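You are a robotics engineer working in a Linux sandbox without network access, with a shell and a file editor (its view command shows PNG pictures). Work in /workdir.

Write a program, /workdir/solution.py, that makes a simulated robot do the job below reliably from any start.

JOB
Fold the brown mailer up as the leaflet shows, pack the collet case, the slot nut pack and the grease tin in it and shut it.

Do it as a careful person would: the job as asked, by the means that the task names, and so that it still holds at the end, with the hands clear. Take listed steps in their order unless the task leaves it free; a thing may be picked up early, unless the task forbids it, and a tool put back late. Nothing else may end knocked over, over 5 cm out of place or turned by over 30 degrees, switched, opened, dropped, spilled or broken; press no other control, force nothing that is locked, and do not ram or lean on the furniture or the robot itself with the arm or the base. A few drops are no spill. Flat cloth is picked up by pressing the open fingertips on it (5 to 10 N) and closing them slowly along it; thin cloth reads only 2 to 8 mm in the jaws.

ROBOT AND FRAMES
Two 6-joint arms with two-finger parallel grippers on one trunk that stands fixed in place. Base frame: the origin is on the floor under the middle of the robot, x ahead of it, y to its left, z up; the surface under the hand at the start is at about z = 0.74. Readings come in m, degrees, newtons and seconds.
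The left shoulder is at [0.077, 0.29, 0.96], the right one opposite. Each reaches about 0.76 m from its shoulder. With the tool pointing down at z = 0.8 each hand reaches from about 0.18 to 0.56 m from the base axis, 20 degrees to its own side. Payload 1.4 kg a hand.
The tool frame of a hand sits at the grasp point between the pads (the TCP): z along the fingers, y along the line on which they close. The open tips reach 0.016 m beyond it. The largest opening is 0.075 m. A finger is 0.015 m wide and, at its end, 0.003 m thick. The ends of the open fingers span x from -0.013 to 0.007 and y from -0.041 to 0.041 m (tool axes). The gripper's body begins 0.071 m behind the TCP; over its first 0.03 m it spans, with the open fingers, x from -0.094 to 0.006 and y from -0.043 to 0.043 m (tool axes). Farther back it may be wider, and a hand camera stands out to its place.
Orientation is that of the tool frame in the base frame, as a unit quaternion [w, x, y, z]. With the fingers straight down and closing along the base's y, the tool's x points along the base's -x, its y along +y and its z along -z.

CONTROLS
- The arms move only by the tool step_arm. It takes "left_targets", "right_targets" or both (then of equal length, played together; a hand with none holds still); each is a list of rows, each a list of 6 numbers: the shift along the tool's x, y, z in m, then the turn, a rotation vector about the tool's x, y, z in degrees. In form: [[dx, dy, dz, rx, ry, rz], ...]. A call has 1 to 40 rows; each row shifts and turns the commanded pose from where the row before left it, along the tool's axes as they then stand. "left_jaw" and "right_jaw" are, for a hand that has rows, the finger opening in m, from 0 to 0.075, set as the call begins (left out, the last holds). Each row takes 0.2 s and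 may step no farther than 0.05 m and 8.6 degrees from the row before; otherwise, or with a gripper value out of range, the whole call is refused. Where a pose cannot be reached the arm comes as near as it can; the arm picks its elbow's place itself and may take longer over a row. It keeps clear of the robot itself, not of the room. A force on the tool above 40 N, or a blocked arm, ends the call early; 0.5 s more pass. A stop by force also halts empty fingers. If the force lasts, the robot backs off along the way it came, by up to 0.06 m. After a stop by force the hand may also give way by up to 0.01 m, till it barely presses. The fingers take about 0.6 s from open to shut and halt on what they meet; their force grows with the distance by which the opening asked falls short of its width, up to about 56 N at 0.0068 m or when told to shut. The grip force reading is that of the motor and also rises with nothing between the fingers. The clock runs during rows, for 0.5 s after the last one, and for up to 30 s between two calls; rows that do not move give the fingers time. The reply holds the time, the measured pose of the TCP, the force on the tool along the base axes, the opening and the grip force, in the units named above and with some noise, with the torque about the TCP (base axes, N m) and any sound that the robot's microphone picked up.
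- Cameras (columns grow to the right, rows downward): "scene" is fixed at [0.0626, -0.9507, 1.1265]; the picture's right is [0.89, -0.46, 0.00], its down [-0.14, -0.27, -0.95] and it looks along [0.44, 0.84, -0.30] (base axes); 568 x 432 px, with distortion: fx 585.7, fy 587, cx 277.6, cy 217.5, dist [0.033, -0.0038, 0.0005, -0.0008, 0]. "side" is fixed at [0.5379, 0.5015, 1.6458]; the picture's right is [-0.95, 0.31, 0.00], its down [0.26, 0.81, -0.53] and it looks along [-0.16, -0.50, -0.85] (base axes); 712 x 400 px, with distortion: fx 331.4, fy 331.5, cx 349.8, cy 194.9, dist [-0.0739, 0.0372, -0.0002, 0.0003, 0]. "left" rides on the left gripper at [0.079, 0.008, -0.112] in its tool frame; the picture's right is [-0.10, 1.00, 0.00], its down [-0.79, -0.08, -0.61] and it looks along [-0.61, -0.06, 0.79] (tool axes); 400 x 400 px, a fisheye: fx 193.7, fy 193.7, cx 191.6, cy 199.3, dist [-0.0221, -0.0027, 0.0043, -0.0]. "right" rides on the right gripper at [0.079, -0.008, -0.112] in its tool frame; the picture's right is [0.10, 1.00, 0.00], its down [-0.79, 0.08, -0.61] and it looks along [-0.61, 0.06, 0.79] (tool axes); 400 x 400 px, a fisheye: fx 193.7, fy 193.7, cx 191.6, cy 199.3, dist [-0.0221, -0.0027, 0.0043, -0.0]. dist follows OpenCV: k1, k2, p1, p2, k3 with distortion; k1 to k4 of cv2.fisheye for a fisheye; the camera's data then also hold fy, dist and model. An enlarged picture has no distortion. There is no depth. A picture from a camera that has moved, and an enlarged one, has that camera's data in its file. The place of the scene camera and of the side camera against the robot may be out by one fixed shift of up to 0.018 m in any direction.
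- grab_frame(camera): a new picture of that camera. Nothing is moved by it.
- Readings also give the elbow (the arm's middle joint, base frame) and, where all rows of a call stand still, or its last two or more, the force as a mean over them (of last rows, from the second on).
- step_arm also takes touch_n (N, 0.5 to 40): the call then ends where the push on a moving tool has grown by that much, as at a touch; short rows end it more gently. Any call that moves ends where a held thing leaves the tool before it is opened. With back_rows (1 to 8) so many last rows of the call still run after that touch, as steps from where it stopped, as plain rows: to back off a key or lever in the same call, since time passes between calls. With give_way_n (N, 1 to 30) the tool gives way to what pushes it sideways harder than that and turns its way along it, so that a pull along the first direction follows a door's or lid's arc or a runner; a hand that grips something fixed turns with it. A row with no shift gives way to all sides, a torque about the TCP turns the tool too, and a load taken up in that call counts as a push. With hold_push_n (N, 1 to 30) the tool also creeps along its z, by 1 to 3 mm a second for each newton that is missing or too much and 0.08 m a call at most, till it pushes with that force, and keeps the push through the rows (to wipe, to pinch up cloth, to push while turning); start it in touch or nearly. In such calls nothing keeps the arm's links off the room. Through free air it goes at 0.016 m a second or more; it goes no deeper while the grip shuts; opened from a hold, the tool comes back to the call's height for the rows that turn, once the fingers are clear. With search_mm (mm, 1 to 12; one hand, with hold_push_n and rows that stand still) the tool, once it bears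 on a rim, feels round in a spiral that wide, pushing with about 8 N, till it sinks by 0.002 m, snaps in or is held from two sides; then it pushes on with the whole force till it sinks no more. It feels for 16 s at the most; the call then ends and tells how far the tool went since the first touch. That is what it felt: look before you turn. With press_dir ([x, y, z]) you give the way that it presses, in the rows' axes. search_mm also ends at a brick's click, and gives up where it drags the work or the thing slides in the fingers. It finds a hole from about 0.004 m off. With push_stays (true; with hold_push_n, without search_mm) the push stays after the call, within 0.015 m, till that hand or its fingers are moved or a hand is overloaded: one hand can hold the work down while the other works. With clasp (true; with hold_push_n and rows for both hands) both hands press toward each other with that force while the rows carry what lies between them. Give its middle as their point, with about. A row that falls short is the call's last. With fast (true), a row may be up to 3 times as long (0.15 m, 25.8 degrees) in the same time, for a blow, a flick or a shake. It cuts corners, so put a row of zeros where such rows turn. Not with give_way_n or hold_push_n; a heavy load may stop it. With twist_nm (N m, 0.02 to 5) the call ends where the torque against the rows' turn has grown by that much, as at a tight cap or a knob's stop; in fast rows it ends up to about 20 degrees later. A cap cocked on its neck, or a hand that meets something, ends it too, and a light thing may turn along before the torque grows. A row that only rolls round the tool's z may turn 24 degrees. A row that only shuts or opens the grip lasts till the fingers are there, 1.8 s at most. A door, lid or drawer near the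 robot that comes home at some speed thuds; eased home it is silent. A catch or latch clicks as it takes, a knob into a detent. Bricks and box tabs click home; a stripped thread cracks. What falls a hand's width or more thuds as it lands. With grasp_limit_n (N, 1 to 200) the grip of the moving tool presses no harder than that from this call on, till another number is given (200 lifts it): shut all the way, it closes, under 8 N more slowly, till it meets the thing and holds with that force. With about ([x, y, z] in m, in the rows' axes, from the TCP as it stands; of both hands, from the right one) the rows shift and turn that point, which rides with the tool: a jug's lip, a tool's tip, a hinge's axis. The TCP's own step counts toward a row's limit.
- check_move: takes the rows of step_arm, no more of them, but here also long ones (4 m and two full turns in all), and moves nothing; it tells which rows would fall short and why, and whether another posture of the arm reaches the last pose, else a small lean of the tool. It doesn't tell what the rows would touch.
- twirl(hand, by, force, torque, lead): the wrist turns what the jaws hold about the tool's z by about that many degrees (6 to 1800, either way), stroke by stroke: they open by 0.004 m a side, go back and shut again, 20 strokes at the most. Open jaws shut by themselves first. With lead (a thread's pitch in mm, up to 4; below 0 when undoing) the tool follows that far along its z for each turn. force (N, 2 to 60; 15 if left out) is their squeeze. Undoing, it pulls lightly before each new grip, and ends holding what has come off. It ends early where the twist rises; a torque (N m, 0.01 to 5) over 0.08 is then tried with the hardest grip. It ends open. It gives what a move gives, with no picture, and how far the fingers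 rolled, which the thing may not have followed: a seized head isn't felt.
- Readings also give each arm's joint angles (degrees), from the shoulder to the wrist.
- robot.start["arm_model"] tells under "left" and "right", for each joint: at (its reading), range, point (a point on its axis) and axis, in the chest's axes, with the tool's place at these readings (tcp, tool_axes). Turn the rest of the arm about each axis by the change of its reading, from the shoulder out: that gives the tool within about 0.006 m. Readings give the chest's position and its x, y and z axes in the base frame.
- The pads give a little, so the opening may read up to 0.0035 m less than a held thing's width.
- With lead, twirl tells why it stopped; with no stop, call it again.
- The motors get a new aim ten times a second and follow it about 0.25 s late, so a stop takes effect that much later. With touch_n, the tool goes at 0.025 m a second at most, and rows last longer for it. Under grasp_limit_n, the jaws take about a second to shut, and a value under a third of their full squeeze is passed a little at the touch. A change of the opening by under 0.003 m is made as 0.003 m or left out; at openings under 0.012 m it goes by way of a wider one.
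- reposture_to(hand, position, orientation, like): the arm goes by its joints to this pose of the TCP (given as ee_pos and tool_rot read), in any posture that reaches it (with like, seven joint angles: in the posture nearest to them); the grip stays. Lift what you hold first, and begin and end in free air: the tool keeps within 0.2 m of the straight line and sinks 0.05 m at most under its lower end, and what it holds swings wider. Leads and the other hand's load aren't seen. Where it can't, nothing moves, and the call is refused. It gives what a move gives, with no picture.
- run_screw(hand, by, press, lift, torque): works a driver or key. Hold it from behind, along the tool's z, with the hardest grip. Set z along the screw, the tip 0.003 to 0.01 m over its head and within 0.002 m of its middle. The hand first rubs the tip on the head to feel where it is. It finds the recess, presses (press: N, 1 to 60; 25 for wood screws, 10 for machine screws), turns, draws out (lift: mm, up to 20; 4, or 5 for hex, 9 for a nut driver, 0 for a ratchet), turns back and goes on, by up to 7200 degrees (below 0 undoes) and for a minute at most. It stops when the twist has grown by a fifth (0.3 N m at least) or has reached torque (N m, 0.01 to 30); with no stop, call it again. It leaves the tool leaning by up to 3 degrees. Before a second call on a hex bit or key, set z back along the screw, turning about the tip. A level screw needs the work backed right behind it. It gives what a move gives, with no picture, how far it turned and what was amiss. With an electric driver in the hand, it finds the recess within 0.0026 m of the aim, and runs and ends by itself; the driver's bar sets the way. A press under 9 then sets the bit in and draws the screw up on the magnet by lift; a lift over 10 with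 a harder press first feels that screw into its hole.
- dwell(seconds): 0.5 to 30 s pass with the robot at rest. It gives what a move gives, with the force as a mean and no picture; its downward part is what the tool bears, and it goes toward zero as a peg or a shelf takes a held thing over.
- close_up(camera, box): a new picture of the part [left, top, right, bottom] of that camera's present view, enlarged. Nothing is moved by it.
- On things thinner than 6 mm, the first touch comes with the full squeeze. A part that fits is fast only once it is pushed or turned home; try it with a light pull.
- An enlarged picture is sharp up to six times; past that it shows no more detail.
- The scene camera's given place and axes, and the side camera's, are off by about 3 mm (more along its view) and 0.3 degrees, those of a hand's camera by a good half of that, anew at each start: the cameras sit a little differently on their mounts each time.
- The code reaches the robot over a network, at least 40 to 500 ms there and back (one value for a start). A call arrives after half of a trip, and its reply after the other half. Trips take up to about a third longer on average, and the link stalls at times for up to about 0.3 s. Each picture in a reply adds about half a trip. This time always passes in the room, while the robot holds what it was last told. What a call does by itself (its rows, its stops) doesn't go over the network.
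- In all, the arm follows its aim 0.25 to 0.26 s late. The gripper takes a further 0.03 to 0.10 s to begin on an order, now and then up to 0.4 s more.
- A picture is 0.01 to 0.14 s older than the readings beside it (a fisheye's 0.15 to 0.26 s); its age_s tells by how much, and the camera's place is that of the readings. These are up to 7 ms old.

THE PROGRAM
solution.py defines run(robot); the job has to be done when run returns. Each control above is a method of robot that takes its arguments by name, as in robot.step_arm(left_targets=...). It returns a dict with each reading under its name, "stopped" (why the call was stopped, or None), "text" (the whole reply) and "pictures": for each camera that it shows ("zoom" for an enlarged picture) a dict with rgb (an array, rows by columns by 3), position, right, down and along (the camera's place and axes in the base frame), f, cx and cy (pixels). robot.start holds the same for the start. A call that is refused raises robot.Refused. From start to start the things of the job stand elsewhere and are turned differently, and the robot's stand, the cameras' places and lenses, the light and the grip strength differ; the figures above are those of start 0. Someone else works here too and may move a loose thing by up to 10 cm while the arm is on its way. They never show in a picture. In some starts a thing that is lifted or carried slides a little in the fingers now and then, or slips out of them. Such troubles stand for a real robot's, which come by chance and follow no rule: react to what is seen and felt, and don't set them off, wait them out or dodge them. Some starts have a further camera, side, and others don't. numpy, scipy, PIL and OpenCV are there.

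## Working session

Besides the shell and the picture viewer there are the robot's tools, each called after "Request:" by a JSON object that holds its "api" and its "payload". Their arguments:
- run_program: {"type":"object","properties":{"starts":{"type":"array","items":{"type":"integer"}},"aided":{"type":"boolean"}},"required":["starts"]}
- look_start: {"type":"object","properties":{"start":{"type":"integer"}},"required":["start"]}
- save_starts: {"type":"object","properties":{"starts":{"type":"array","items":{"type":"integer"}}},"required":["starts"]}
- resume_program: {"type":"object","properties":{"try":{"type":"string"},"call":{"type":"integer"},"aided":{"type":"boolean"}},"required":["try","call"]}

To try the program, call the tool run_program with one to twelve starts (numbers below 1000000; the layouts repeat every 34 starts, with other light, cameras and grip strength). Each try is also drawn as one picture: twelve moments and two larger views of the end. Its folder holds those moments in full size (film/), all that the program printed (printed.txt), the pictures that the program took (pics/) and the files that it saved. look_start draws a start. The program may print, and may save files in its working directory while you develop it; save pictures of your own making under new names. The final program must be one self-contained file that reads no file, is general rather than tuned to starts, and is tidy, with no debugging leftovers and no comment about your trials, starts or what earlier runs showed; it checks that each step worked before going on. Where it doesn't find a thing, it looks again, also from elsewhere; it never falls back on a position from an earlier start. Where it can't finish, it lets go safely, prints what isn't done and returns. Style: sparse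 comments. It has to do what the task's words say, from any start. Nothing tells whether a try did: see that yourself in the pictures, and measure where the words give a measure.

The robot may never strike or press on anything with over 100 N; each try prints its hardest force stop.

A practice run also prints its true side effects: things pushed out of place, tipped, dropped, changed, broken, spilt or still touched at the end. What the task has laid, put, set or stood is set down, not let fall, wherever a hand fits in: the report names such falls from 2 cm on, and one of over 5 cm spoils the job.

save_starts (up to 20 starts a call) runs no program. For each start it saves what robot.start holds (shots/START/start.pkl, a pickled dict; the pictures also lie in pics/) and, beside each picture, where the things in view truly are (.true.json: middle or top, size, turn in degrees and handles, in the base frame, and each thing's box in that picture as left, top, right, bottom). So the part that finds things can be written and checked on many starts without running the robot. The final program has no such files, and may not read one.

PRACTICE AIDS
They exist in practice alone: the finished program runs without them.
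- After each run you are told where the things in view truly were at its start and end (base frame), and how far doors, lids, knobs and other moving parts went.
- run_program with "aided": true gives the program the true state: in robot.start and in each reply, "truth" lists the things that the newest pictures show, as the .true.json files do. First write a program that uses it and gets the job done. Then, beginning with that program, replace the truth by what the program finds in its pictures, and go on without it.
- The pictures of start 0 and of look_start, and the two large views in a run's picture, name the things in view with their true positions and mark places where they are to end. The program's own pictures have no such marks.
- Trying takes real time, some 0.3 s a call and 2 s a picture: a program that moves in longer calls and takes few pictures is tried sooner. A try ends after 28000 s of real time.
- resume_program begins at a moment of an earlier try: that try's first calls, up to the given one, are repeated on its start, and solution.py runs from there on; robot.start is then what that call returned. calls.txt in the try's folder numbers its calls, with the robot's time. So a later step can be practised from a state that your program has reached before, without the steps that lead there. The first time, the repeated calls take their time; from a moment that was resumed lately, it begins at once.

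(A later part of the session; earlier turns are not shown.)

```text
truly, at the end (base frame, m): brown mailer middle [0.391, 0.031, 0.741], turned -86.0 degrees; collet case middle [0.387, -0.021, 0.753], turned 5.0 degrees; brown mailer inside top [0.395, 0.031, 0.743], turned -86.0 degrees; slot nut pack middle [0.38, 0.087, 0.754], turned -1.0 degrees; grease tin middle [0.378, 0.034, 0.752], turned 20.0 degrees; brown mailer left wall top middle [0.385, 0.121, 0.794], turned to 93.5 degrees (shut 90.0, open 0.0); brown mailer left front ear middle [0.354, 0.119, 0.767], turned to 89.5 degrees (shut 90.0, open 0.0); brown mailer left outer wall middle [0.385, 0.125, 0.768], turned to 89.5 degrees (shut 90.0, open 0.0); brown mailer left lid wing middle [0.385, 0.113, 0.773], turned to 88.7 degrees (shut 90.0, open 0.0); brown mailer left inner wall middle [0.385, 0.117, 0.768], turned to 85.7 degrees (shut 90.0, open 0.0); brown mailer left back ear middle [0.415, 0.123, 0.766], turned to 89.5 degrees (shut 90.0, open 0.0); brown mailer right wall top middle [0.397, -0.059, 0.794], turned to 93.5 degrees (shut 90.0, open 0.0); brown mailer right front ear middle [0.366, -0.061, 0.767], turned to 89.5 degrees (shut 90.0, open 0.0); brown mailer right outer wall middle [0.397, -0.062, 0.768], turned to 89.5 degrees (shut 90.0, open 0.0); leaflet middle [0.595, -0.462, 0.873], turned -89.0 degrees; brown mailer right inner wall middle [0.396, -0.055, 0.768], turned to 85.7 degrees (shut 90.0, open 0.0)
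truly, parts that move: brown mailer left outer wall turns from 90 (shut) to 0 (open) degrees: -0 at the start, -3.3 to 90.7 on the way, 89.5 at the end; brown mailer left front ear turns from 90 (shut) to 0 (open) degrees: -0 at the start, -5.7 to 145.6 on the way, 89.5 at the end; brown mailer left wall top turns from 90 (shut) to 0 (open) degrees: 0 at the start, -0.1 to 98.7 on the way, 93.5 at the end; brown mailer left inner wall turns from 90 (shut) to 0 (open) degrees: 0 at the start, -0.1 to 108.9 on the way, 85.7 at the end; brown mailer front wall turns from 90 (shut) to 0 (open) degrees: 0 at the start, -0.1 to 139.3 on the way, 89.1 at the end; brown mailer left back ear turns from 90 (shut) to 0 (open) degrees: 0 at the start, -4.5 to 131.3 on the way, 89.5 at the end; brown mailer back wall turns from 90 (shut) to 0 (open) degrees: -0 at the start, -0.1 to 91.5 on the way, 91.4 at the end; brown mailer right front ear turns from 90 (shut) to 0 (open) degrees: -0 at the start, -9.6 to 142.1 on the way, 89.5 at the end
The mailer is folded, packed and shut.

start 732: the program ran to its end; ended at 1041 s after 855 calls; force stops 0; side effects: none; picture: runs/195_start732/film.png
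truly, at the start (base frame, m): brown mailer middle [0.427, 0.1, 0.741], turned -114.0 degrees; collet case middle [0.368, -0.299, 0.75], turned 88.0 degrees; brown mailer inside top [0.431, 0.098, 0.743], turned -114.0 degrees; slot nut pack middle [0.328, -0.196, 0.751], turned -115.0 degrees; grease tin middle [0.41, 0.361, 0.749], turned 11.0 degrees; brown mailer right inner wall middle [0.354, -0.064, 0.741], turned to 0.0 degrees (shut 90.0, open 0.0); brown mailer right wall top middle [0.366, -0.037, 0.741], turned to 0.0 degrees (shut 90.0, open 0.0); brown mailer right outer wall middle [0.378, -0.01, 0.741], turned to -0.0 degrees (shut 90.0, open 0.0); brown mailer front wall middle [0.354, 0.132, 0.741], turned to 0.0 degrees (shut 90.0, open 0.0); brown mailer right front ear middle [0.309, 0.028, 0.741], turned to -0.0 degrees (shut 90.0, open 0.0); brown mailer right back ear middle [0.453, -0.036, 0.741], turned to 0.0 degrees (shut 90.0, open 0.0); brown mailer left front ear middle [0.401, 0.235, 0.741], turned to -0.0 degrees (shut 90.0, open 0.0); brown mailer right lid wing middle [0.532, -0.058, 0.741], turned to 0.0 degrees (shut 90.0, open 0.0); brown mailer left outer wall middle [0.476, 0.209, 0.741], turned to -0.0 degrees (shut 90.0, open 0.0); brown mailer left wall top middle [0.488, 0.236, 0.741], turned to 0.0 degrees (shut 90.0, open 0.0); brown mailer back wall middle [0.501, 0.067, 0.741], turned to -0.0 degrees (shut 90.0, open 0.0)
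truly, at the end (base frame, m): brown mailer middle [0.41, 0.036, 0.741], turned -88.0 degrees; collet case middle [0.409, -0.019, 0.753], turned 2.0 degrees; brown mailer inside top [0.414, 0.036, 0.743], turned -88.0 degrees; slot nut pack middle [0.403, 0.088, 0.754], turned 179.0 degrees; grease tin middle [0.4, 0.036, 0.752], turned 12.0 degrees; brown mailer left wall top middle [0.407, 0.127, 0.794], turned to 93.6 degrees (shut 90.0, open 0.0); brown mailer left front ear middle [0.376, 0.125, 0.767], turned to 89.5 degrees (shut 90.0, open 0.0); brown mailer left outer wall middle [0.407, 0.13, 0.768], turned to 89.5 degrees (shut 90.0, open 0.0); brown mailer left lid wing middle [0.407, 0.119, 0.773], turned to 88.7 degrees (shut 90.0, open 0.0); brown mailer left inner wall middle [0.407, 0.123, 0.768], turned to 85.7 degrees (shut 90.0, open 0.0); leaflet middle [0.588, -0.371, 0.873], turned -80.0 degrees; brown mailer left back ear middle [0.436, 0.127, 0.766], turned to 89.5 degrees (shut 90.0, open 0.0); brown mailer right wall top middle [0.412, -0.054, 0.794], turned to 93.3 degrees (shut 90.0, open 0.0); brown mailer right front ear middle [0.382, -0.055, 0.767], turned to 89.5 degrees (shut 90.0, open 0.0); brown mailer right outer wall middle [0.413, -0.057, 0.768], turned to 89.5 degrees (shut 90.0, open 0.0); brown mailer right inner wall middle [0.412, -0.05, 0.768], turned to 85.9 degrees (shut 90.0, open 0.0)
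truly, parts that move: brown mailer right inner wall turns from 90 (shut) to 0 (open) degrees: 0 at the start, 0 to 109.6 on the way, 85.9 at the end; brown mailer right wall top turns from 90 (shut) to 0 (open) degrees: 0 at the start, 0 to 95 on the way, 93.3 at the end; brown mailer right outer wall turns from 90 (shut) to 0 (open) degrees: -0 at the start, -0 to 90.5 on the way, 89.5 at the end; brown mailer front wall turns from 90 (shut) to 0 (open) degrees: 0 at the start, 0 to 139.1 on the way, 89 at the end; brown mailer right front ear turns from 90 (shut) to 0 (open) degrees: -0 at the start, -9.2 to 143.5 on the way, 89.5 at the end; brown mailer right back ear turns from 90 (shut) to 0 (open) degrees: 0 at the start, -1.5 to 132.7 on the way, 89.5 at the end; brown mailer left front ear turns from 90 (shut) to 0 (open) degrees: -0 at the start, -6.1 to 147.8 on the way, 89.5 at the end; brown mailer right lid wing turns from 90 (shut) to 0 (open) degrees: 0 at the start, 0 to 91.6 on the way, 88.7 at the end
The mailer is folded, packed and shut.

start 733: the program ran to its end; ended at 1085 s after 763 calls; force stops 0; side effects: none; picture: runs/195_start733/film.png
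truly, at the start (base frame, m): brown mailer middle [0.385, -0.059, 0.741], turned -74.0 degrees; collet case middle [0.352, -0.327, 0.75], turned -138.0 degrees; brown mailer inside top [0.389, -0.058, 0.743], turned -74.0 degrees; slot nut pack middle [0.366, -0.431, 0.751], turned -112.0 degrees; grease tin middle [0.261, 0.166, 0.749], turned 12.0 degrees; brown mailer left front ear middle [0.278, 0.029, 0.741], turned to -0.0 degrees (shut 90.0, open 0.0); brown mailer left outer wall middle [0.353, 0.057, 0.741], turned to -0.0 degrees (shut 90.0, open 0.0); brown mailer left wall top middle [0.345, 0.085, 0.741], turned to 0.0 degrees (shut 90.0, open 0.0); brown mailer front wall middle [0.308, -0.081, 0.741], turned to 0.0 degrees (shut 90.0, open 0.0); brown mailer left inner wall middle [0.337, 0.114, 0.741], turned to 0.0 degrees (shut 90.0, open 0.0); brown mailer left back ear middle [0.431, 0.072, 0.741], turned to 0.0 degrees (shut 90.0, open 0.0); brown mailer right front ear middle [0.34, -0.189, 0.741], turned to -0.0 degrees (shut 90.0, open 0.0); brown mailer back wall middle [0.463, -0.037, 0.741], turned to -0.0 degrees (shut 90.0, open 0.0); brown mailer right inner wall middle [0.434, -0.231, 0.741], turned to 0.0 degrees (shut 90.0, open 0.0); brown mailer right wall top middle [0.426, -0.203, 0.741], turned to 0.0 degrees (shut 90.0, open 0.0); brown mailer right outer wall middle [0.418, -0.174, 0.741], turned to -0.0 degrees (shut 90.0, open 0.0)
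truly, at the end (base frame, m): brown mailer middle [0.395, 0.028, 0.741], turned -89.0 degrees; collet case middle [0.393, -0.024, 0.753], turned -175.0 degrees; brown mailer inside top [0.399, 0.028, 0.743], turned -89.0 degrees; slot nut pack middle [0.385, 0.082, 0.754], turned 1.0 degrees; grease tin middle [0.384, 0.027, 0.752], turned 93.0 degrees; brown mailer left wall top middle [0.393, 0.118, 0.794], turned to 93.6 degrees (shut 90.0, open 0.0); brown mailer left front ear middle [0.362, 0.117, 0.767], turned to 89.5 degrees (shut 90.0, open 0.0); brown mailer left outer wall middle [0.393, 0.121, 0.768], turned to 89.5 degrees (shut 90.0, open 0.0); brown mailer left lid wing middle [0.393, 0.11, 0.773], turned to 88.7 degrees (shut 90.0, open 0.0); brown mailer left inner wall middle [0.393, 0.114, 0.768], turned to 85.7 degrees (shut 90.0, open 0.0); brown mailer left back ear middle [0.422, 0.118, 0.766], turned to 89.5 degrees (shut 90.0, open 0.0); brown mailer right wall top middle [0.397, -0.063, 0.794], turned to 93.6 degrees (shut 90.0, open 0.0); brown mailer right front ear middle [0.366, -0.063, 0.767], turned to 89.5 degrees (shut 90.0, open 0.0); brown mailer right outer wall middle [0.397, -0.066, 0.768], turned to 89.5 degrees (shut 90.0, open 0.0); brown mailer right inner wall middle [0.397, -0.059, 0.768], turned to 85.7 degrees (shut 90.0, open 0.0); brown mailer right lid wing middle [0.397, -0.055, 0.773], turned to 88.7 degrees (shut 90.0, open 0.0)
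truly, parts that move: brown mailer left front ear turns from 90 (shut) to 0 (open) degrees: -0 at the start, -5.8 to 141.4 on the way, 89.5 at the end; brown mailer left outer wall turns from 90 (shut) to 0 (open) degrees: -0 at the start, -5.1 to 90.7 on the way, 89.5 at the end; brown mailer left wall top turns from 90 (shut) to 0 (open) degrees: 0 at the start, -0.3 to 98.7 on the way, 93.6 at the end; brown mailer front wall turns from 90 (shut) to 0 (open) degrees: 0 at the start, 0 to 139.5 on the way, 89.1 at the end; brown mailer left inner wall turns from 90 (shut) to 0 (open) degrees: 0 at the start, -0.2 to 109.7 on the way, 85.7 at the end; brown mailer left back ear turns from 90 (shut) to 0 (open) degrees: 0 at the start, -4.2 to 130.1 on the way, 89.5 at the end; brown mailer right front ear turns from 90 (shut) to 0 (open) degrees: -0 at the start, -10.1 to 147.6 on the way, 89.5 at the end; brown mailer back wall turns from 90 (shut) to 0 (open) degrees: -0 at the start, -0 to 91.5 on the way, 91.4 at the end
carrying the collet case: stopped in row 9 (right hand): the held thing left the tool; the commanded pose is now the measured one
The mailer is folded, packed and shut.

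start 734: the program ran to its end; ended at 1197 s after 853 calls; force stops 1, the hardest at 40 N; side effects: none; picture: runs/195_start734/film.png
truly, at the start (base frame, m): brown mailer middle [0.394, -0.172, 0.741], turned -45.0 degrees; collet case middle [0.29, -0.43, 0.75], turned 151.0 degrees; brown mailer inside top [0.397, -0.169, 0.743], turned -45.0 degrees; slot nut pack middle [0.32, -0.34, 0.751], turned 151.0 degrees; grease tin middle [0.322, 0.186, 0.749], turned 108.0 degrees; brown mailer left inner wall middle [0.268, -0.045, 0.741], turned to 0.0 degrees (shut 90.0, open 0.0); brown mailer left wall top middle [0.288, -0.066, 0.741], turned to 0.0 degrees (shut 90.0, open 0.0); brown mailer left outer wall middle [0.309, -0.087, 0.741], turned to -0.0 degrees (shut 90.0, open 0.0); brown mailer left back ear middle [0.37, -0.036, 0.741], turned to 0.0 degrees (shut 90.0, open 0.0); brown mailer right front ear middle [0.418, -0.308, 0.741], turned to -0.0 degrees (shut 90.0, open 0.0); brown mailer left front ear middle [0.258, -0.147, 0.741], turned to -0.0 degrees (shut 90.0, open 0.0); brown mailer left lid wing middle [0.436, 0.013, 0.741], turned to 0.0 degrees (shut 90.0, open 0.0); brown mailer front wall middle [0.337, -0.229, 0.741], turned to 0.0 degrees (shut 90.0, open 0.0); brown mailer back wall middle [0.451, -0.115, 0.741], turned to -0.0 degrees (shut 90.0, open 0.0); brown mailer right outer wall middle [0.478, -0.257, 0.741], turned to -0.0 degrees (shut 90.0, open 0.0); brown mailer right wall top middle [0.499, -0.278, 0.741], turned to 0.0 degrees (shut 90.0, open 0.0)
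truly, at the end (base frame, m): brown mailer middle [0.403, 0.031, 0.741], turned -84.0 degrees; collet case middle [0.401, -0.02, 0.753], turned -175.0 degrees; brown mailer inside top [0.407, 0.031, 0.743], turned -84.0 degrees; slot nut pack middle [0.392, 0.086, 0.754], turned -175.0 degrees; grease tin middle [0.389, 0.033, 0.752], turned 160.0 degrees; brown mailer left wall top middle [0.393, 0.12, 0.794], turned to 93.5 degrees (shut 90.0, open 0.0); brown mailer left front ear middle [0.362, 0.117, 0.767], turned to 89.5 degrees (shut 90.0, open 0.0); brown mailer left outer wall middle [0.393, 0.124, 0.768], turned to 89.5 degrees (shut 90.0, open 0.0); brown mailer left lid wing middle [0.394, 0.112, 0.773], turned to 88.7 degrees (shut 90.0, open 0.0); brown mailer left inner wall middle [0.393, 0.116, 0.768], turned to 85.7 degrees (shut 90.0, open 0.0); brown mailer left back ear middle [0.423, 0.123, 0.766], turned to 89.5 degrees (shut 90.0, open 0.0); brown mailer right wall top middle [0.413, -0.059, 0.794], turned to 93.6 degrees (shut 90.0, open 0.0); brown mailer right front ear middle [0.382, -0.062, 0.767], turned to 89.5 degrees (shut 90.0, open 0.0); brown mailer right outer wall middle [0.413, -0.062, 0.768], turned to 89.5 degrees (shut 90.0, open 0.0); brown mailer right inner wall middle [0.413, -0.055, 0.768], turned to 85.6 degrees (shut 90.0, open 0.0); brown mailer right lid wing middle [0.412, -0.051, 0.773], turned to 88.7 degrees (shut 90.0, open 0.0)
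truly, parts that move: brown mailer left inner wall turns from 90 (shut) to 0 (open) degrees: 0 at the start, -0.3 to 106.4 on the way, 85.7 at the end; brown mailer left wall top turns from 90 (shut) to 0 (open) degrees: 0 at the start, -0.4 to 98.6 on the way, 93.5 at the end; brown mailer left outer wall turns from 90 (shut) to 0 (open) degrees: -0 at the start, -1.6 to 90.7 on the way, 89.5 at the end; brown mailer left back ear turns from 90 (shut) to 0 (open) degrees: 0 at the start, -4.2 to 134.9 on the way, 89.5 at the end; brown mailer right front ear turns from 90 (shut) to 0 (open) degrees: -0 at the start, -10 to 143.8 on the way, 89.5 at the end; brown mailer left front ear turns from 90 (shut) to 0 (open) degrees: -0 at the start, -5.2 to 142.1 on the way, 89.5 at the end; brown mailer left lid wing turns from 90 (shut) to 0 (open) degrees: 0 at the start, -7 to 91 on the way, 88.7 at the end; brown mailer front wall turns from 90 (shut) to 0 (open) degrees: 0 at the start, 0 to 139.5 on the way, 89 at the end
carrying the slot nut pack: stopped in row 7 (right hand): the held thing left the tool; the commanded pose is now the measured one
The mailer is folded, packed and shut.

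start 735: the program ran to its end; ended at 932 s after 770 calls; force stops 0; side effects: none; picture: runs/195_start735/film.png
truly, at the start (base frame, m): brown mailer middle [0.497, 0.041, 0.741], turned -106.0 degrees; collet case middle [0.365, -0.292, 0.75], turned -133.0 degrees; brown mailer inside top [0.501, 0.04, 0.743], turned -106.0 degrees; slot nut pack middle [0.443, -0.323, 0.751], turned 101.0 degrees; grease tin middle [0.566, 0.313, 0.749], turned -154.0 degrees; brown mailer left front ear middle [0.452, 0.172, 0.741], turned to -0.0 degrees (shut 90.0, open 0.0); brown mailer front wall middle [0.42, 0.064, 0.741], turned to 0.0 degrees (shut 90.0, open 0.0); brown mailer left outer wall middle [0.53, 0.157, 0.741], turned to -0.0 degrees (shut 90.0, open 0.0); brown mailer left wall top middle [0.538, 0.185, 0.741], turned to 0.0 degrees (shut 90.0, open 0.0); brown mailer right front ear middle [0.389, -0.046, 0.741], turned to -0.0 degrees (shut 90.0, open 0.0); brown mailer left inner wall middle [0.546, 0.214, 0.741], turned to 0.0 degrees (shut 90.0, open 0.0); brown mailer right inner wall middle [0.447, -0.131, 0.741], turned to 0.0 degrees (shut 90.0, open 0.0); brown mailer right wall top middle [0.455, -0.103, 0.741], turned to 0.0 degrees (shut 90.0, open 0.0); brown mailer right outer wall middle [0.464, -0.074, 0.741], turned to -0.0 degrees (shut 90.0, open 0.0); brown mailer left back ear middle [0.604, 0.129, 0.741], turned to 0.0 degrees (shut 90.0, open 0.0); brown mailer back wall middle [0.574, 0.019, 0.741], turned to -0.0 degrees (shut 90.0, open 0.0)
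truly, at the end (base frame, m): brown mailer middle [0.403, 0.019, 0.741], turned -88.0 degrees; collet case middle [0.402, -0.036, 0.753], turned -179.0 degrees; brown mailer inside top [0.407, 0.02, 0.743], turned -88.0 degrees; slot nut pack middle [0.397, 0.072, 0.754], turned -178.0 degrees; grease tin middle [0.393, 0.018, 0.752], turned -150.0 degrees; brown mailer left wall top middle [0.399, 0.11, 0.794], turned to 93.5 degrees (shut 90.0, open 0.0); brown mailer left front ear middle [0.368, 0.108, 0.767], turned to 89.5 degrees (shut 90.0, open 0.0); brown mailer left outer wall middle [0.399, 0.113, 0.768], turned to 89.5 degrees (shut 90.0, open 0.0); brown mailer left lid wing middle [0.399, 0.102, 0.773], turned to 88.7 degrees (shut 90.0, open 0.0); brown mailer left inner wall middle [0.399, 0.106, 0.768], turned to 85.8 degrees (shut 90.0, open 0.0); brown mailer left back ear middle [0.429, 0.111, 0.766], turned to 89.5 degrees (shut 90.0, open 0.0); brown mailer right wall top middle [0.406, -0.071, 0.794], turned to 93.5 degrees (shut 90.0, open 0.0); brown mailer right front ear middle [0.375, -0.072, 0.767], turned to 89.5 degrees (shut 90.0, open 0.0); brown mailer right outer wall middle [0.406, -0.074, 0.768], turned to 89.5 degrees (shut 90.0, open 0.0); brown mailer right inner wall middle [0.406, -0.067, 0.768], turned to 85.8 degrees (shut 90.0, open 0.0); brown mailer right lid wing middle [0.406, -0.063, 0.773], turned to 88.7 degrees (shut 90.0, open 0.0)
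truly, parts that move: brown mailer left front ear turns from 90 (shut) to 0 (open) degrees: -0 at the start, -6.6 to 143.6 on the way, 89.5 at the end; brown mailer front wall turns from 90 (shut) to 0 (open) degrees: 0 at the start, 0 to 139.3 on the way, 89.1 at the end; brown mailer left outer wall turns from 90 (shut) to 0 (open) degrees: -0 at the start, -5.2 to 90.5 on the way, 89.5 at the end; brown mailer left wall top turns from 90 (shut) to 0 (open) degrees: 0 at the start, -0.5 to 95 on the way, 93.5 at the end; brown mailer right front ear turns from 90 (shut) to 0 (open) degrees: -0 at the start, -9.7 to 141.3 on the way, 89.5 at the end; brown mailer left inner wall turns from 90 (shut) to 0 (open) degrees: 0 at the start, -0.3 to 101.1 on the way, 85.8 at the end; brown mailer right inner wall turns from 90 (shut) to 0 (open) degrees: 0 at the start, -0.3 to 109.7 on the way, 85.8 at the end; brown mailer right wall top turns from 90 (shut) to 0 (open) degrees: 0 at the start, -0.3 to 94.9 on the way, 93.5 at the end
carrying the slot nut pack: stopped in row 14 (right hand): the held thing left the tool; the commanded pose is now the measured one
The mailer is folded, packed and shut.

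start 736: the program ran to its end; ended at 1105 s after 880 calls; force stops 0; side effects: none; picture: runs/195_start736/film.png
truly, at the start (base frame, m): brown mailer middle [0.352, 0.064, 0.741], turned -93.0 degrees; collet case middle [0.297, -0.332, 0.75], turned 36.0 degrees; brown mailer inside top [0.356, 0.064, 0.743], turned -93.0 degrees; slot nut pack middle [0.28, -0.158, 0.751], turned -6.0 degrees; grease tin middle [0.47, 0.343, 0.749], turned 100.0 degrees; brown mailer left outer wall middle [0.357, 0.184, 0.741], turned to -0.0 degrees (shut 90.0, open 0.0); brown mailer left wall top middle [0.359, 0.214, 0.741], turned to 0.0 degrees (shut 90.0, open 0.0); brown mailer left inner wall middle [0.36, 0.243, 0.741], turned to 0.0 degrees (shut 90.0, open 0.0); brown mailer right inner wall middle [0.344, -0.115, 0.741], turned to 0.0 degrees (shut 90.0, open 0.0); brown mailer left front ear middle [0.278, 0.181, 0.741], turned to -0.0 degrees (shut 90.0, open 0.0); brown mailer right wall top middle [0.345, -0.085, 0.741], turned to 0.0 degrees (shut 90.0, open 0.0); brown mailer left back ear middle [0.436, 0.174, 0.741], turned to 0.0 degrees (shut 90.0, open 0.0); brown mailer right outer wall middle [0.347, -0.056, 0.741], turned to -0.0 degrees (shut 90.0, open 0.0); leaflet middle [0.52, -0.313, 0.873], turned -111.0 degrees; brown mailer right back ear middle [0.426, -0.053, 0.741], turned to 0.0 degrees (shut 90.0, open 0.0); brown mailer front wall middle [0.272, 0.068, 0.741], turned to 0.0 degrees (shut 90.0, open 0.0)
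truly, at the end (base frame, m): brown mailer middle [0.406, 0.031, 0.741], turned -92.0 degrees; collet case middle [0.399, -0.026, 0.753], turned 3.0 degrees; slot nut pack middle [0.404, 0.085, 0.754], turned -2.0 degrees; grease tin middle [0.397, 0.032, 0.752], turned 90.0 degrees; leaflet middle [0.52, -0.313, 0.873], turned -111.0 degrees; brown mailer left wall top middle [0.409, 0.121, 0.794], turned to 93.6 degrees (shut 90.0, open 0.0); brown mailer left front ear middle [0.378, 0.122, 0.767], turned to 89.5 degrees (shut 90.0, open 0.0); brown mailer left outer wall middle [0.409, 0.124, 0.768], turned to 89.5 degrees (shut 90.0, open 0.0); brown mailer left lid wing middle [0.408, 0.113, 0.773], turned to 88.7 degrees (shut 90.0, open 0.0); brown mailer left inner wall middle [0.408, 0.117, 0.768], turned to 85.6 degrees (shut 90.0, open 0.0); brown mailer left back ear middle [0.438, 0.12, 0.766], turned to 89.5 degrees (shut 90.0, open 0.0); brown mailer right wall top middle [0.403, -0.059, 0.794], turned to 93.6 degrees (shut 90.0, open 0.0); brown mailer right outer wall middle [0.403, -0.063, 0.768], turned to 89.5 degrees (shut 90.0, open 0.0); brown mailer lid middle [0.406, 0.031, 0.792], turned to 91.1 degrees (shut 90.0, open 0.0); brown mailer front wall middle [0.351, 0.033, 0.768], turned to 89.1 degrees (shut 90.0, open 0.0); brown mailer right inner wall middle [0.403, -0.055, 0.768], turned to 85.7 degrees (shut 90.0, open 0.0)
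truly, parts that move: brown mailer left outer wall turns from 90 (shut) to 0 (open) degrees: -0 at the start, -2.3 to 90.7 on the way, 89.5 at the end; brown mailer left wall top turns from 90 (shut) to 0 (open) degrees: 0 at the start, -0.3 to 98.7 on the way, 93.6 at the end; brown mailer left inner wall turns from 90 (shut) to 0 (open) degrees: 0 at the start, -0.2 to 105 on the way, 85.6 at the end; brown mailer right inner wall turns from 90 (shut) to 0 (open) degrees: 0 at the start, -0.2 to 109.4 on the way, 85.7 at the end; brown mailer left front ear turns from 90 (shut) to 0 (open) degrees: -0 at the start, -6.1 to 143.6 on the way, 89.5 at the end; brown mailer right wall top turns from 90 (shut) to 0 (open) degrees: 0 at the start, -0.3 to 95 on the way, 93.6 at the end; brown mailer left back ear turns from 90 (shut) to 0 (open) degrees: 0 at the start, -3.1 to 131.7 on the way, 89.5 at the end; brown mailer right outer wall turns from 90 (shut) to 0 (open) degrees: -0 at the start, -0.2 to 90.5 on the way, 89.5 at the end
picking up the grease tin: it has moved
The mailer is folded, packed and shut.

start 737: the program ran to its end; ended at 1346 s after 1076 calls; force stops 0; side effects: none; picture: runs/195_start737/film.png
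truly, at the start (base frame, m): brown mailer middle [0.562, 0.044, 0.741], turned 112.0 degrees; collet case middle [0.43, -0.187, 0.75], turned 170.0 degrees; brown mailer inside top [0.558, 0.043, 0.743], turned 112.0 degrees; slot nut pack middle [0.442, -0.283, 0.751], turned 119.0 degrees; grease tin middle [0.354, 0.423, 0.749], turned 92.0 degrees; brown mailer right lid wing middle [0.375, 0.078, 0.741], turned to 0.0 degrees (shut 90.0, open 0.0); brown mailer right back ear middle [0.446, 0.12, 0.741], turned to 0.0 degrees (shut 90.0, open 0.0); brown mailer tuck flap middle [0.344, -0.044, 0.741], turned to -0.0 degrees (shut 90.0, open 0.0); brown mailer lid middle [0.414, -0.015, 0.741], turned to -0.0 degrees (shut 90.0, open 0.0); brown mailer right inner wall middle [0.495, 0.21, 0.741], turned to 0.0 degrees (shut 90.0, open 0.0); brown mailer right wall top middle [0.506, 0.183, 0.741], turned to 0.0 degrees (shut 90.0, open 0.0); brown mailer right outer wall middle [0.517, 0.156, 0.741], turned to -0.0 degrees (shut 90.0, open 0.0); brown mailer back wall middle [0.487, 0.014, 0.741], turned to -0.0 degrees (shut 90.0, open 0.0); brown mailer left lid wing middle [0.451, -0.11, 0.741], turned to 0.0 degrees (shut 90.0, open 0.0); brown mailer right front ear middle [0.593, 0.179, 0.741], turned to -0.0 degrees (shut 90.0, open 0.0); brown mailer left back ear middle [0.531, -0.09, 0.741], turned to 0.0 degrees (shut 90.0, open 0.0)
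truly, at the end (base frame, m): brown mailer middle [0.401, 0.03, 0.741], turned -91.0 degrees; collet case middle [0.4, -0.023, 0.753], turned 178.0 degrees; brown mailer inside top [0.405, 0.03, 0.743], turned -91.0 degrees; slot nut pack middle [0.398, 0.084, 0.754], turned 179.0 degrees; grease tin middle [0.395, 0.031, 0.752], turned 92.0 degrees; brown mailer left wall top middle [0.403, 0.121, 0.794], turned to 93.5 degrees (shut 90.0, open 0.0); brown mailer left front ear middle [0.372, 0.121, 0.767], turned to 89.5 degrees (shut 90.0, open 0.0); brown mailer left outer wall middle [0.403, 0.124, 0.768], turned to 89.5 degrees (shut 90.0, open 0.0); brown mailer left lid wing middle [0.403, 0.113, 0.773], turned to 88.7 degrees (shut 90.0, open 0.0); brown mailer left inner wall middle [0.403, 0.117, 0.768], turned to 85.8 degrees (shut 90.0, open 0.0); brown mailer left back ear middle [0.433, 0.12, 0.766], turned to 89.5 degrees (shut 90.0, open 0.0); brown mailer right wall top middle [0.399, -0.06, 0.794], turned to 93.3 degrees (shut 90.0, open 0.0); brown mailer right front ear middle [0.368, -0.059, 0.767], turned to 89.5 degrees (shut 90.0, open 0.0); brown mailer right outer wall middle [0.399, -0.063, 0.768], turned to 89.5 degrees (shut 90.0, open 0.0); brown mailer right inner wall middle [0.399, -0.056, 0.768], turned to 85.9 degrees (shut 90.0, open 0.0); brown mailer right lid wing middle [0.399, -0.052, 0.773], turned to 88.7 degrees (shut 90.0, open 0.0)
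truly, parts that move: brown mailer right lid wing turns from 90 (shut) to 0 (open) degrees: 0 at the start, 0 to 89.9 on the way, 88.7 at the end; brown mailer right back ear turns from 90 (shut) to 0 (open) degrees: 0 at the start, -1.1 to 133.1 on the way, 89.5 at the end; brown mailer tuck flap turns from 90 (shut) to 0 (open) degrees: -0 at the start, -0 to 138.5 on the way, 88.4 at the end; brown mailer lid turns from 90 (shut) to 0 (open) degrees: -0 at the start, -1 to 91.1 on the way, 91.1 at the end; brown mailer right inner wall turns from 90 (shut) to 0 (open) degrees: 0 at the start, 0 to 119.1 on the way, 85.9 at the end; brown mailer right wall top turns from 90 (shut) to 0 (open) degrees: 0 at the start, 0 to 94.9 on the way, 93.3 at the end; brown mailer right outer wall turns from 90 (shut) to 0 (open) degrees: -0 at the start, -0.3 to 90.7 on the way, 89.5 at the end; brown mailer back wall turns from 90 (shut) to 0 (open) degrees: -0 at the start, -0 to 91.5 on the way, 91.4 at the end
bringing the mailer into place: a finger slips off the edge
bringing the mailer into place: a finger slips off the edge
raising the front wall: the finger slips off the edge
The mailer is folded, packed and shut.
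```

```bash
cd /workdir && cmp solution.py tmp/final_195.py && echo same; cat src/g_fold.py | sed -n 150,465p
```

```text
same
        if back < 10:
            self.hold(R, -45, 162, lean(232, 36, -80), 12)
            if self.angles['wingL'] < 20:
                dip = np.interp(self.bench.wall - self.centre[0], (255, 285), (30, 22))
                self.prise(L, (-125.8, 168), 44, 0, dip, 40)
            self.pinch(self.wing_fork(*BACK_ROLL[0]), 0)
            self.shift(R, UP * 80, rest=0)
        self.hold(R, -50, 0, lean(188, 45, 195), 14, 70)
        if back >= 10:
            self.pinch(self.wing_fork(back, self.angles['lid'], *start[2:4]), back)
        rig.move(L, *(self.wing_fork(*stage) for stage in stages), speed=50)
        tell(self, 'up', L)
        self.still_pinched(L)
        self.shift(R, (0, 0, 30), (-170, -20, 30), rest=0)
        rig.move(L, *(self.wing_fork(*stage) for stage in BACK_OVER), speed=50)
        tell(self, 'over', L)
        self.still_pinched(L)
        rig.wait(14)
        rig.move(L, *(self.wing_fork(*stage) for stage in BACK_UPRIGHT), speed=50)
        rig.grip(L, 30)
        self.shift(L, (-60, -10, 25))
        tell(self, 'out')

    def fold_ear(self, arm, wall):
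        """Push an ear round to its stop with the fingertips, so that it comes to rest near square."""
        s, name = (1 if wall == 'back' else -1), wall + ' earL'

        def pose(a, push=0., beyond=0, lift=0):
            late = np.clip((a - 30) / 50, 0, 1)
            turn, shift = panel_frames({wall: 82 + 8 * late, name: a})[name]
            if s > 0:
                R = lean(230 - 10 * late, 50 + 5 * late, 302 + 8 * late)
                at, radius = TIP + (1 - late) * A([7, 0, -16]), 49 - 13 * late
            else:
                R, at, radius = lean(185, 45, 190), TIP, 36
            place = turn @ (-90 - radius - beyond, s * (75 - (4 - 2 * s) * late), -2 - 3 * late) + shift + UP * lift
            return self.at(arm, place, R, at, turn @ (push * A([.8 * (1 - late), -.4 * late, 0]) * (s > 0) + push * UP))

        gap = -3 if s > 0 else -20
        self.travel({arm: pose(gap, 0, 30, 60)}, {arm: 0})
        self.rig.move(arm, pose(gap, 0, 30), pose(gap, 0, 8), speed=60)
        self.rig.move(arm, pose(0, .5), pose(30, 1), *(pose(a, 1.5) for a in (60, 90, 115, 142)), speed=45)
        tell(self, 'ear', arm)
        self.rig.wait(8)
        self.rig.move(arm, pose(130), pose(100), pose(70), pose(60, 0, 40, 20), pose(60, 0, 50, 70), speed=60)
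        tell(self, 'out')

    def hook(self, arm, u, v):
        """A fingertip behind the lid's wing, the hand steeper where its wrist would come near the room."""
        leans = (lean(195, tilt, 195) for tilt in (66, 52, 40))
        poses = (self.at(arm, (u, v, 114), R, fingertip(R, A([0, 1, 0]), 75) * [0, 1, 1]) for R in leans)
        return max(poses, key=lambda pose: min(self.room(arm, pose), 15))

    def erect(self):
        """Folding the ears has leant both walls outward: nudge them upright again."""
        (L, R), poke = self.arms, lean(180, 25, 180)

        def stage(u, v, front, height=40):
            return self.hook(L, u, v), self.at(R, (-55, front, height), poke, fingertip(poke, A([0, -1, 0]), 50) * [0, 1, 1])

        behind = np.interp(self.angles['back'], (55, 72), (160, 118))
        self.travel(dict(zip((L, R), stage(-165, behind, -82, 90))), {L: 75, R: 50})
        for stages in ([(-108, behind, -82), (-108, 50, -55)], [(-108, 75, -70), (-108, 100, -82), (-165, 100, -82, 90)]):
            self.rig.lines(dict(zip((L, R), zip(*(stage(*s) for s in stages)))), speed=60)
            tell(self, 'erect')

    def on_side(self, arm, outer, top, inner, R, jaw, push=0., reach=33, lift=0, finger=ALONG):
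        """A fingertip on the outer face of a side's inner wall."""
        return self.on_panel(arm, 'innerL', {'outerL': outer, 'topL': top, 'innerL': inner}, (-153.1 - reach, -3, lift - 3),
                             R, fingertip(R, finger, jaw) * [0, 1, 1], UP * push, True)

    def side_angles(self, arm):
        """How far a side's outer wall is raised, and how far its inner wall is bent against that."""
        outer, top, inner = (self.angles[name + END[arm.side]] for name in SIDE)
        return A([outer, top + inner])

    def lift_side(self, arm):
        """Get one finger under a flat side and crease it up far enough for the shut fingers."""
        def scoop(outer, reach, lift=0, push=0):
            top = max(outer / 10, bent * (outer > 10))
            return self.on_side(arm, outer, top, outer / 10, Rz(24) @ askew(180, 52, -90, 8), 32, push, reach, lift, -ALONG)

        raised, bent = self.side_angles(arm)
        if raised + bent < 14:
            self.prise(arm, (-204.2, 0), 54, 10, 8, 56, 125, 7, 52, 24)
        self.travel({arm: scoop(0, 72, 35)}, {arm: 32})
        self.rig.move(arm, scoop(0, 68, 14), scoop(0, 64, 6.5), speed=25)
        self.rig.settle(arm)
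        self.rig.move(arm, scoop(0, 44, 6.5), scoop(3, 37, 1), speed=30)
        tip = scoop(0, 0).at * [1, arm.side, 1]
        tell(self, 'under', arm, tip)
        if self.local(arm, tip)[0] < -199:
            raise Trouble('the finger does not get under the side')
        self.rig.move(arm, scoop(20, 35, 0, 1), scoop(40, 35, 0, 1), scoop(60, 35, 0, 1),
                      scoop(40, 35), scoop(20, 37), scoop(10, 70), speed=55)
        tell(self, 'scooped')

    def astride(self):
        """Jaws across a side wall, the wrist dipped clear of the lid as far as the robot's body allows."""
        return askew(180, 0, -90, np.interp(self.centre[0], (366, 386), (30, 38)))

    def clamp(self, arm, u, z):
        return self.at(arm, (u, 3, z), self.astride())

    def shim(self, arm, out=0, height=0, push=0, v=-40):
        """Shut fingers laid across the top of a side wall."""
        return self.at(arm, (-85 - out, v, 59.5 + height), ACROSS, TIP - UP * 9, -push * UP)

    def hold_wall(self, arm):
        """Bear on the top of a locked side; returns the holding pose."""
        poses = [self.shim(arm, 0, 0, push, 0) for push in (0, 3, 15)]
        self.travel({arm: self.shim(arm, 15, 35, 0, 0)}, {arm: 0})
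        self.rig.move(arm, self.shim(arm, 0, 8, 0, 0), speed=60, rest=0)
        self.rig.move(arm, *poses, speed=25)
        tell(self, 'wall held', arm, TIP - UP * 9)
        return poses[-1]

    def seat_tabs(self, arm):
        """With the other hand already on its wall, press both sides down till their tabs are right through the slots."""
        self.hold_wall(arm)
        self.both(self.shim, *((0, 0, 21, v) for v in (3, -3, 3, 0)), speed=25)
        tell(self, 'seated', arm, TIP - UP * 9)
        self.shift(arm, (0, -9, 75), speed=80)

    def straddle(self, arm):
        """Bear on the card with open fingers, one on either side of a pair of ears; returns the holding pose."""
        def pose(height, push=0):
            return self.at(arm, (-95, 3, height), Rz(-12) @ Ry(-3) @ askew(180, 0, -90, 31), TIP, -push * UP)

        self.travel({arm: pose(75)}, {arm: 44})
        self.rig.move(arm, pose(16), speed=60, rest=0)
        self.rig.move(arm, pose(6), pose(6, 3), pose(6, 11), speed=25)
        tell(self, 'straddle', arm)
        return pose(6, 11)

    def lock_side(self, arm, clicks, hold):
        """Wring a rolled side: each swing of the gripping hand drags the inner wall farther down, till both tabs click.

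        A wall that has lain flat on the ears through eight swings counts as home too; the next look tells whether it stays.
        """
        rig, other, flat_swings = self.rig, self.other(arm), 0

        def pose(tilt, down=0):
            return self.at(arm, (-89, -2, 28), Ry(tilt) @ self.astride(), A([0, 0, 7.]), -down * UP)

        def move(goal, speed=30, **options):
            """A stop also takes the push off the holding hand, which must press again."""
            with suppress(Trouble):
                if not other.push.any():
                    rig.move(other, hold, speed=25)
            with suppress(Trouble):
                rig.move(arm, goal, speed=speed, **options)

        move(self.clamp(arm, -80, 18), jaw=32, rest=2)
        for start in 6 * (-24, -8, -8):
            move(pose(start), rest=2)
            move(pose(start, 5), jaw=0, rest=4)
            tilt = start
            for step in (-16, -8, -3, 2, 7, 11):
                if step >= start and rig.clicks < clicks and 7 < arm.width < 34:
                    tilt = step
                    move(pose(tilt, 14), 15)
                    tell(self, f'wring {tilt}', arm)
            missed = not 7 < arm.width < 34
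            flat_swings += 7 < arm.width < 12.5
            move(pose(tilt, 8), rest=1)
            move(pose(tilt), jaw=max(arm.width + 20, 30), rest=3)
            if rig.clicks >= clicks or flat_swings == 8 or missed:
                break
        move(self.clamp(arm, -89, 18), jaw=60, rest=2)
        move(self.clamp(arm, -89, 75), 60)
        return rig.clicks >= clicks or flat_swings == 8

    def catch_side(self, arm):
        """Take up a rolled side that has sprung open: one finger raises its outer wall, the other bends its inner wall down."""
        def pose(u, z, tilt, jaw):
            R = Ry(-tilt) @ askew(180, 0, -90, 34)
            return self.at(arm, (u, 0, z), R, fingertip(R, -ALONG, jaw) * [0, 1, 1])

        self.travel({arm: pose(-165, 70, 35, 70)}, {arm: 70})
        self.rig.move(arm, pose(-160, 36, 35, 70), pose(-97, 36, 35, 70), speed=60)
        tell(self, 'caught')
        for stage in ((-97, 34, 15, 50), (-97, 22, 0, 44)):
            self.rig.move(arm, pose(*stage), jaw=stage[3], speed=40)
            tell(self, 'caught')

    def sweep_side(self, arm, reached):
        """Sweep a side up with one fingertip and roll its inner wall over the ears."""
        raised, bent = self.side_angles(arm)

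        def pose(outer, top, inner, tilt, dip, jaw, push, reach, inward, lift=0):
            R = Rz(np.interp(outer, (25, 70), (24, 0))) @ Ry(-tilt) @ askew(180, 0, -90, dip)
            pose = self.on_side(arm, outer, max(top, (bent - inner) * (outer > 20)), inner, R, jaw, push, reach, lift)
            pose.push += self.axes @ ALONG * arm.side * inward
            return pose

        def through(stages):
            for stage in stages:
                self.rig.move(arm, pose(*stage), jaw=stage[5], speed=50, rest=0)
            tell(self, f'{stage}', arm, pose(*stage).at * [1, arm.side, 1])

        if raised > 25:
            start, stages = partway(SIDE_SWEEP, raised)
            self.travel({arm: pose(*start[:6], 0, 33, 0, -35)}, {arm: start[5]})
            through([start, *stages])
        else:
            self.lift_side(arm)
            through([(8, 0, 0, 54, 9, 0, 0, 70, 0), *SIDE_SWEEP])
        reached((52, 15), (35, 20), (12, 10))
        for stage in SIDE_CREASE:
            with suppress(Trouble):
                through([stage])

    def roll_side(self, arm, clicks, expected):
        """Roll a side in and lock it while the other hand holds the far end; `expected` follows how far it has got."""
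        other, first, end = self.other(arm), not self.locked, END[arm.side]

        def reached(*angles):
            expected.update(zip((name + end for name in SIDE), angles))

        reached(*((self.angles[name + end], doubt) for name, doubt in zip(SIDE, (10, 12, 2))))
        if first:
            expected.update({'back': (80, 6), 'front': (82, 6)})
            self.square_up(self.stations[1])
            self.keep_upright(75)
        hold = self.straddle(other) if first else self.hold_wall(other)
        if (self.side_angles(arm) > (35, 55)).all():
            self.catch_side(arm)
        else:
            self.sweep_side(arm, reached)
        reached((70, 20), (60, 20), (80, 25))
        if self.lock_side(arm, clicks, hold):
            self.locked.add(arm)
            reached((90, 2), (81, 0), (99, 0))
            expected.update({'back': (87, 4), 'front': (87, 4), 'front ear' + end: (90, 0), 'back ear' + end: (90, 0)})
            if not first:
                self.seat_tabs(arm)
        self.shift(other, (0, -9, 75), speed=80)
        tell(self, 'out')

    def carry_box(self, goal):
        """Clasp the box low on its outer walls with shut fingers and slide it; gripping a wall would draw its tabs."""
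        def pose(arm, u, z, push=0):
            return self.at(arm, (u, 3, z), Ry(-35) @ askew(180, 0, -90, 26), TIP, push * ALONG)

        self.travel({arm: pose(arm, -135, 60) for arm in self.arms}, {arm: 0 for arm in self.arms})
        self.both(pose, (-110, 16), speed=60)
        self.both(pose, (-97, 16, 1), (-97, 16, 5), speed=25)
        tell(self, 'clasped', self.left)
        tell(self, 'clasped', self.right)
        self.locate(np.r_[goal, self.state[3:]])
        self.both(pose, (-97, 16, 5), speed=30, rest=2)
        self.both(pose, (-97, 16), (-110, 18), (-135, 60), speed=50)
        tell(self, 'carried')

    def square_box(self):
        station = self.stations[2]
        self.attempt('squaring the box up', lambda: self.carry_box(station.goal), None,
                     lambda: station.suits(self.state), 2, needed=False)

    def stand(self, least, *names):
        return all(self.angles[name] > least for name in names)

    def keep_upright(self, least):
        self.attempt('setting the walls upright', self.erect, {'back': (81, 6), 'front': (82, 6)},
                     lambda: self.stand(least, 'back', 'front'), 2, needed=False)

    def fold_front(self):
        self.attempt('raising the front wall', self.raise_front, {'front': (82, 12), 'front earL': (0, 10)},
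                     lambda: self.stand(70, 'front'), 7)

    def fold_back(self):
        def step():
            self.square_up(self.stations[0])
            self.raise_back()

        self.attempt('raising the back wall', step, {'back': (81, 12), 'lid': (0, 6), 'wingL': (0, 10)},
                     lambda: self.stand(70, 'back'), 7)

    def fold_ears(self):
        def ear(arm, wall):
            return f'{wall} ear{END[arm.side]}'

        def unfolded(arm):
            return [wall for wall in ('back', 'front') if not self.stand(least - 4 * (wall == 'front'), ear(arm, wall))]

        def step(arm):
            self.square_up(self.stations[1])
            self.hold_base(self.other(arm))
            for wall in unfolded(arm):
                self.fold_ear(arm, wall)
            self.leave_base(self.other(arm))

        for least in (75, 75, 70, 65):
            for arm in self.arms:
                expected = {'back': (74, 6), 'front': (77, 6), **{ear(arm, wall): (82, 10) for wall in unfolded(arm)}}
                self.keep_upright(66)
                self.attempt('folding the ears in', lambda: step(arm), expected, lambda: not unfolded(arm), 1, needed=False)
            self.keep_upright(79)
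            if not any(map(unfolded, self.arms)):
                return
        raise Trouble('the ears do not stay folded in')

    def fold_sides(self):
        for _ in range(4):
            for arm in (self.right, self.left):
                clicks, expected = self.rig.clicks + 2, {}
                self.attempt('rolling a side wall in', lambda: self.roll_side(arm, clicks, expected), expected,
                             lambda: arm in self.locked or self.rig.clicks >= clicks, 7)
                if arm not in self.locked:
                    break
            if len(self.locked) == 2:
                self.square_box()
            if len(self.locked) == 2:
                return
        raise Trouble('the side walls do not stay locked')
```

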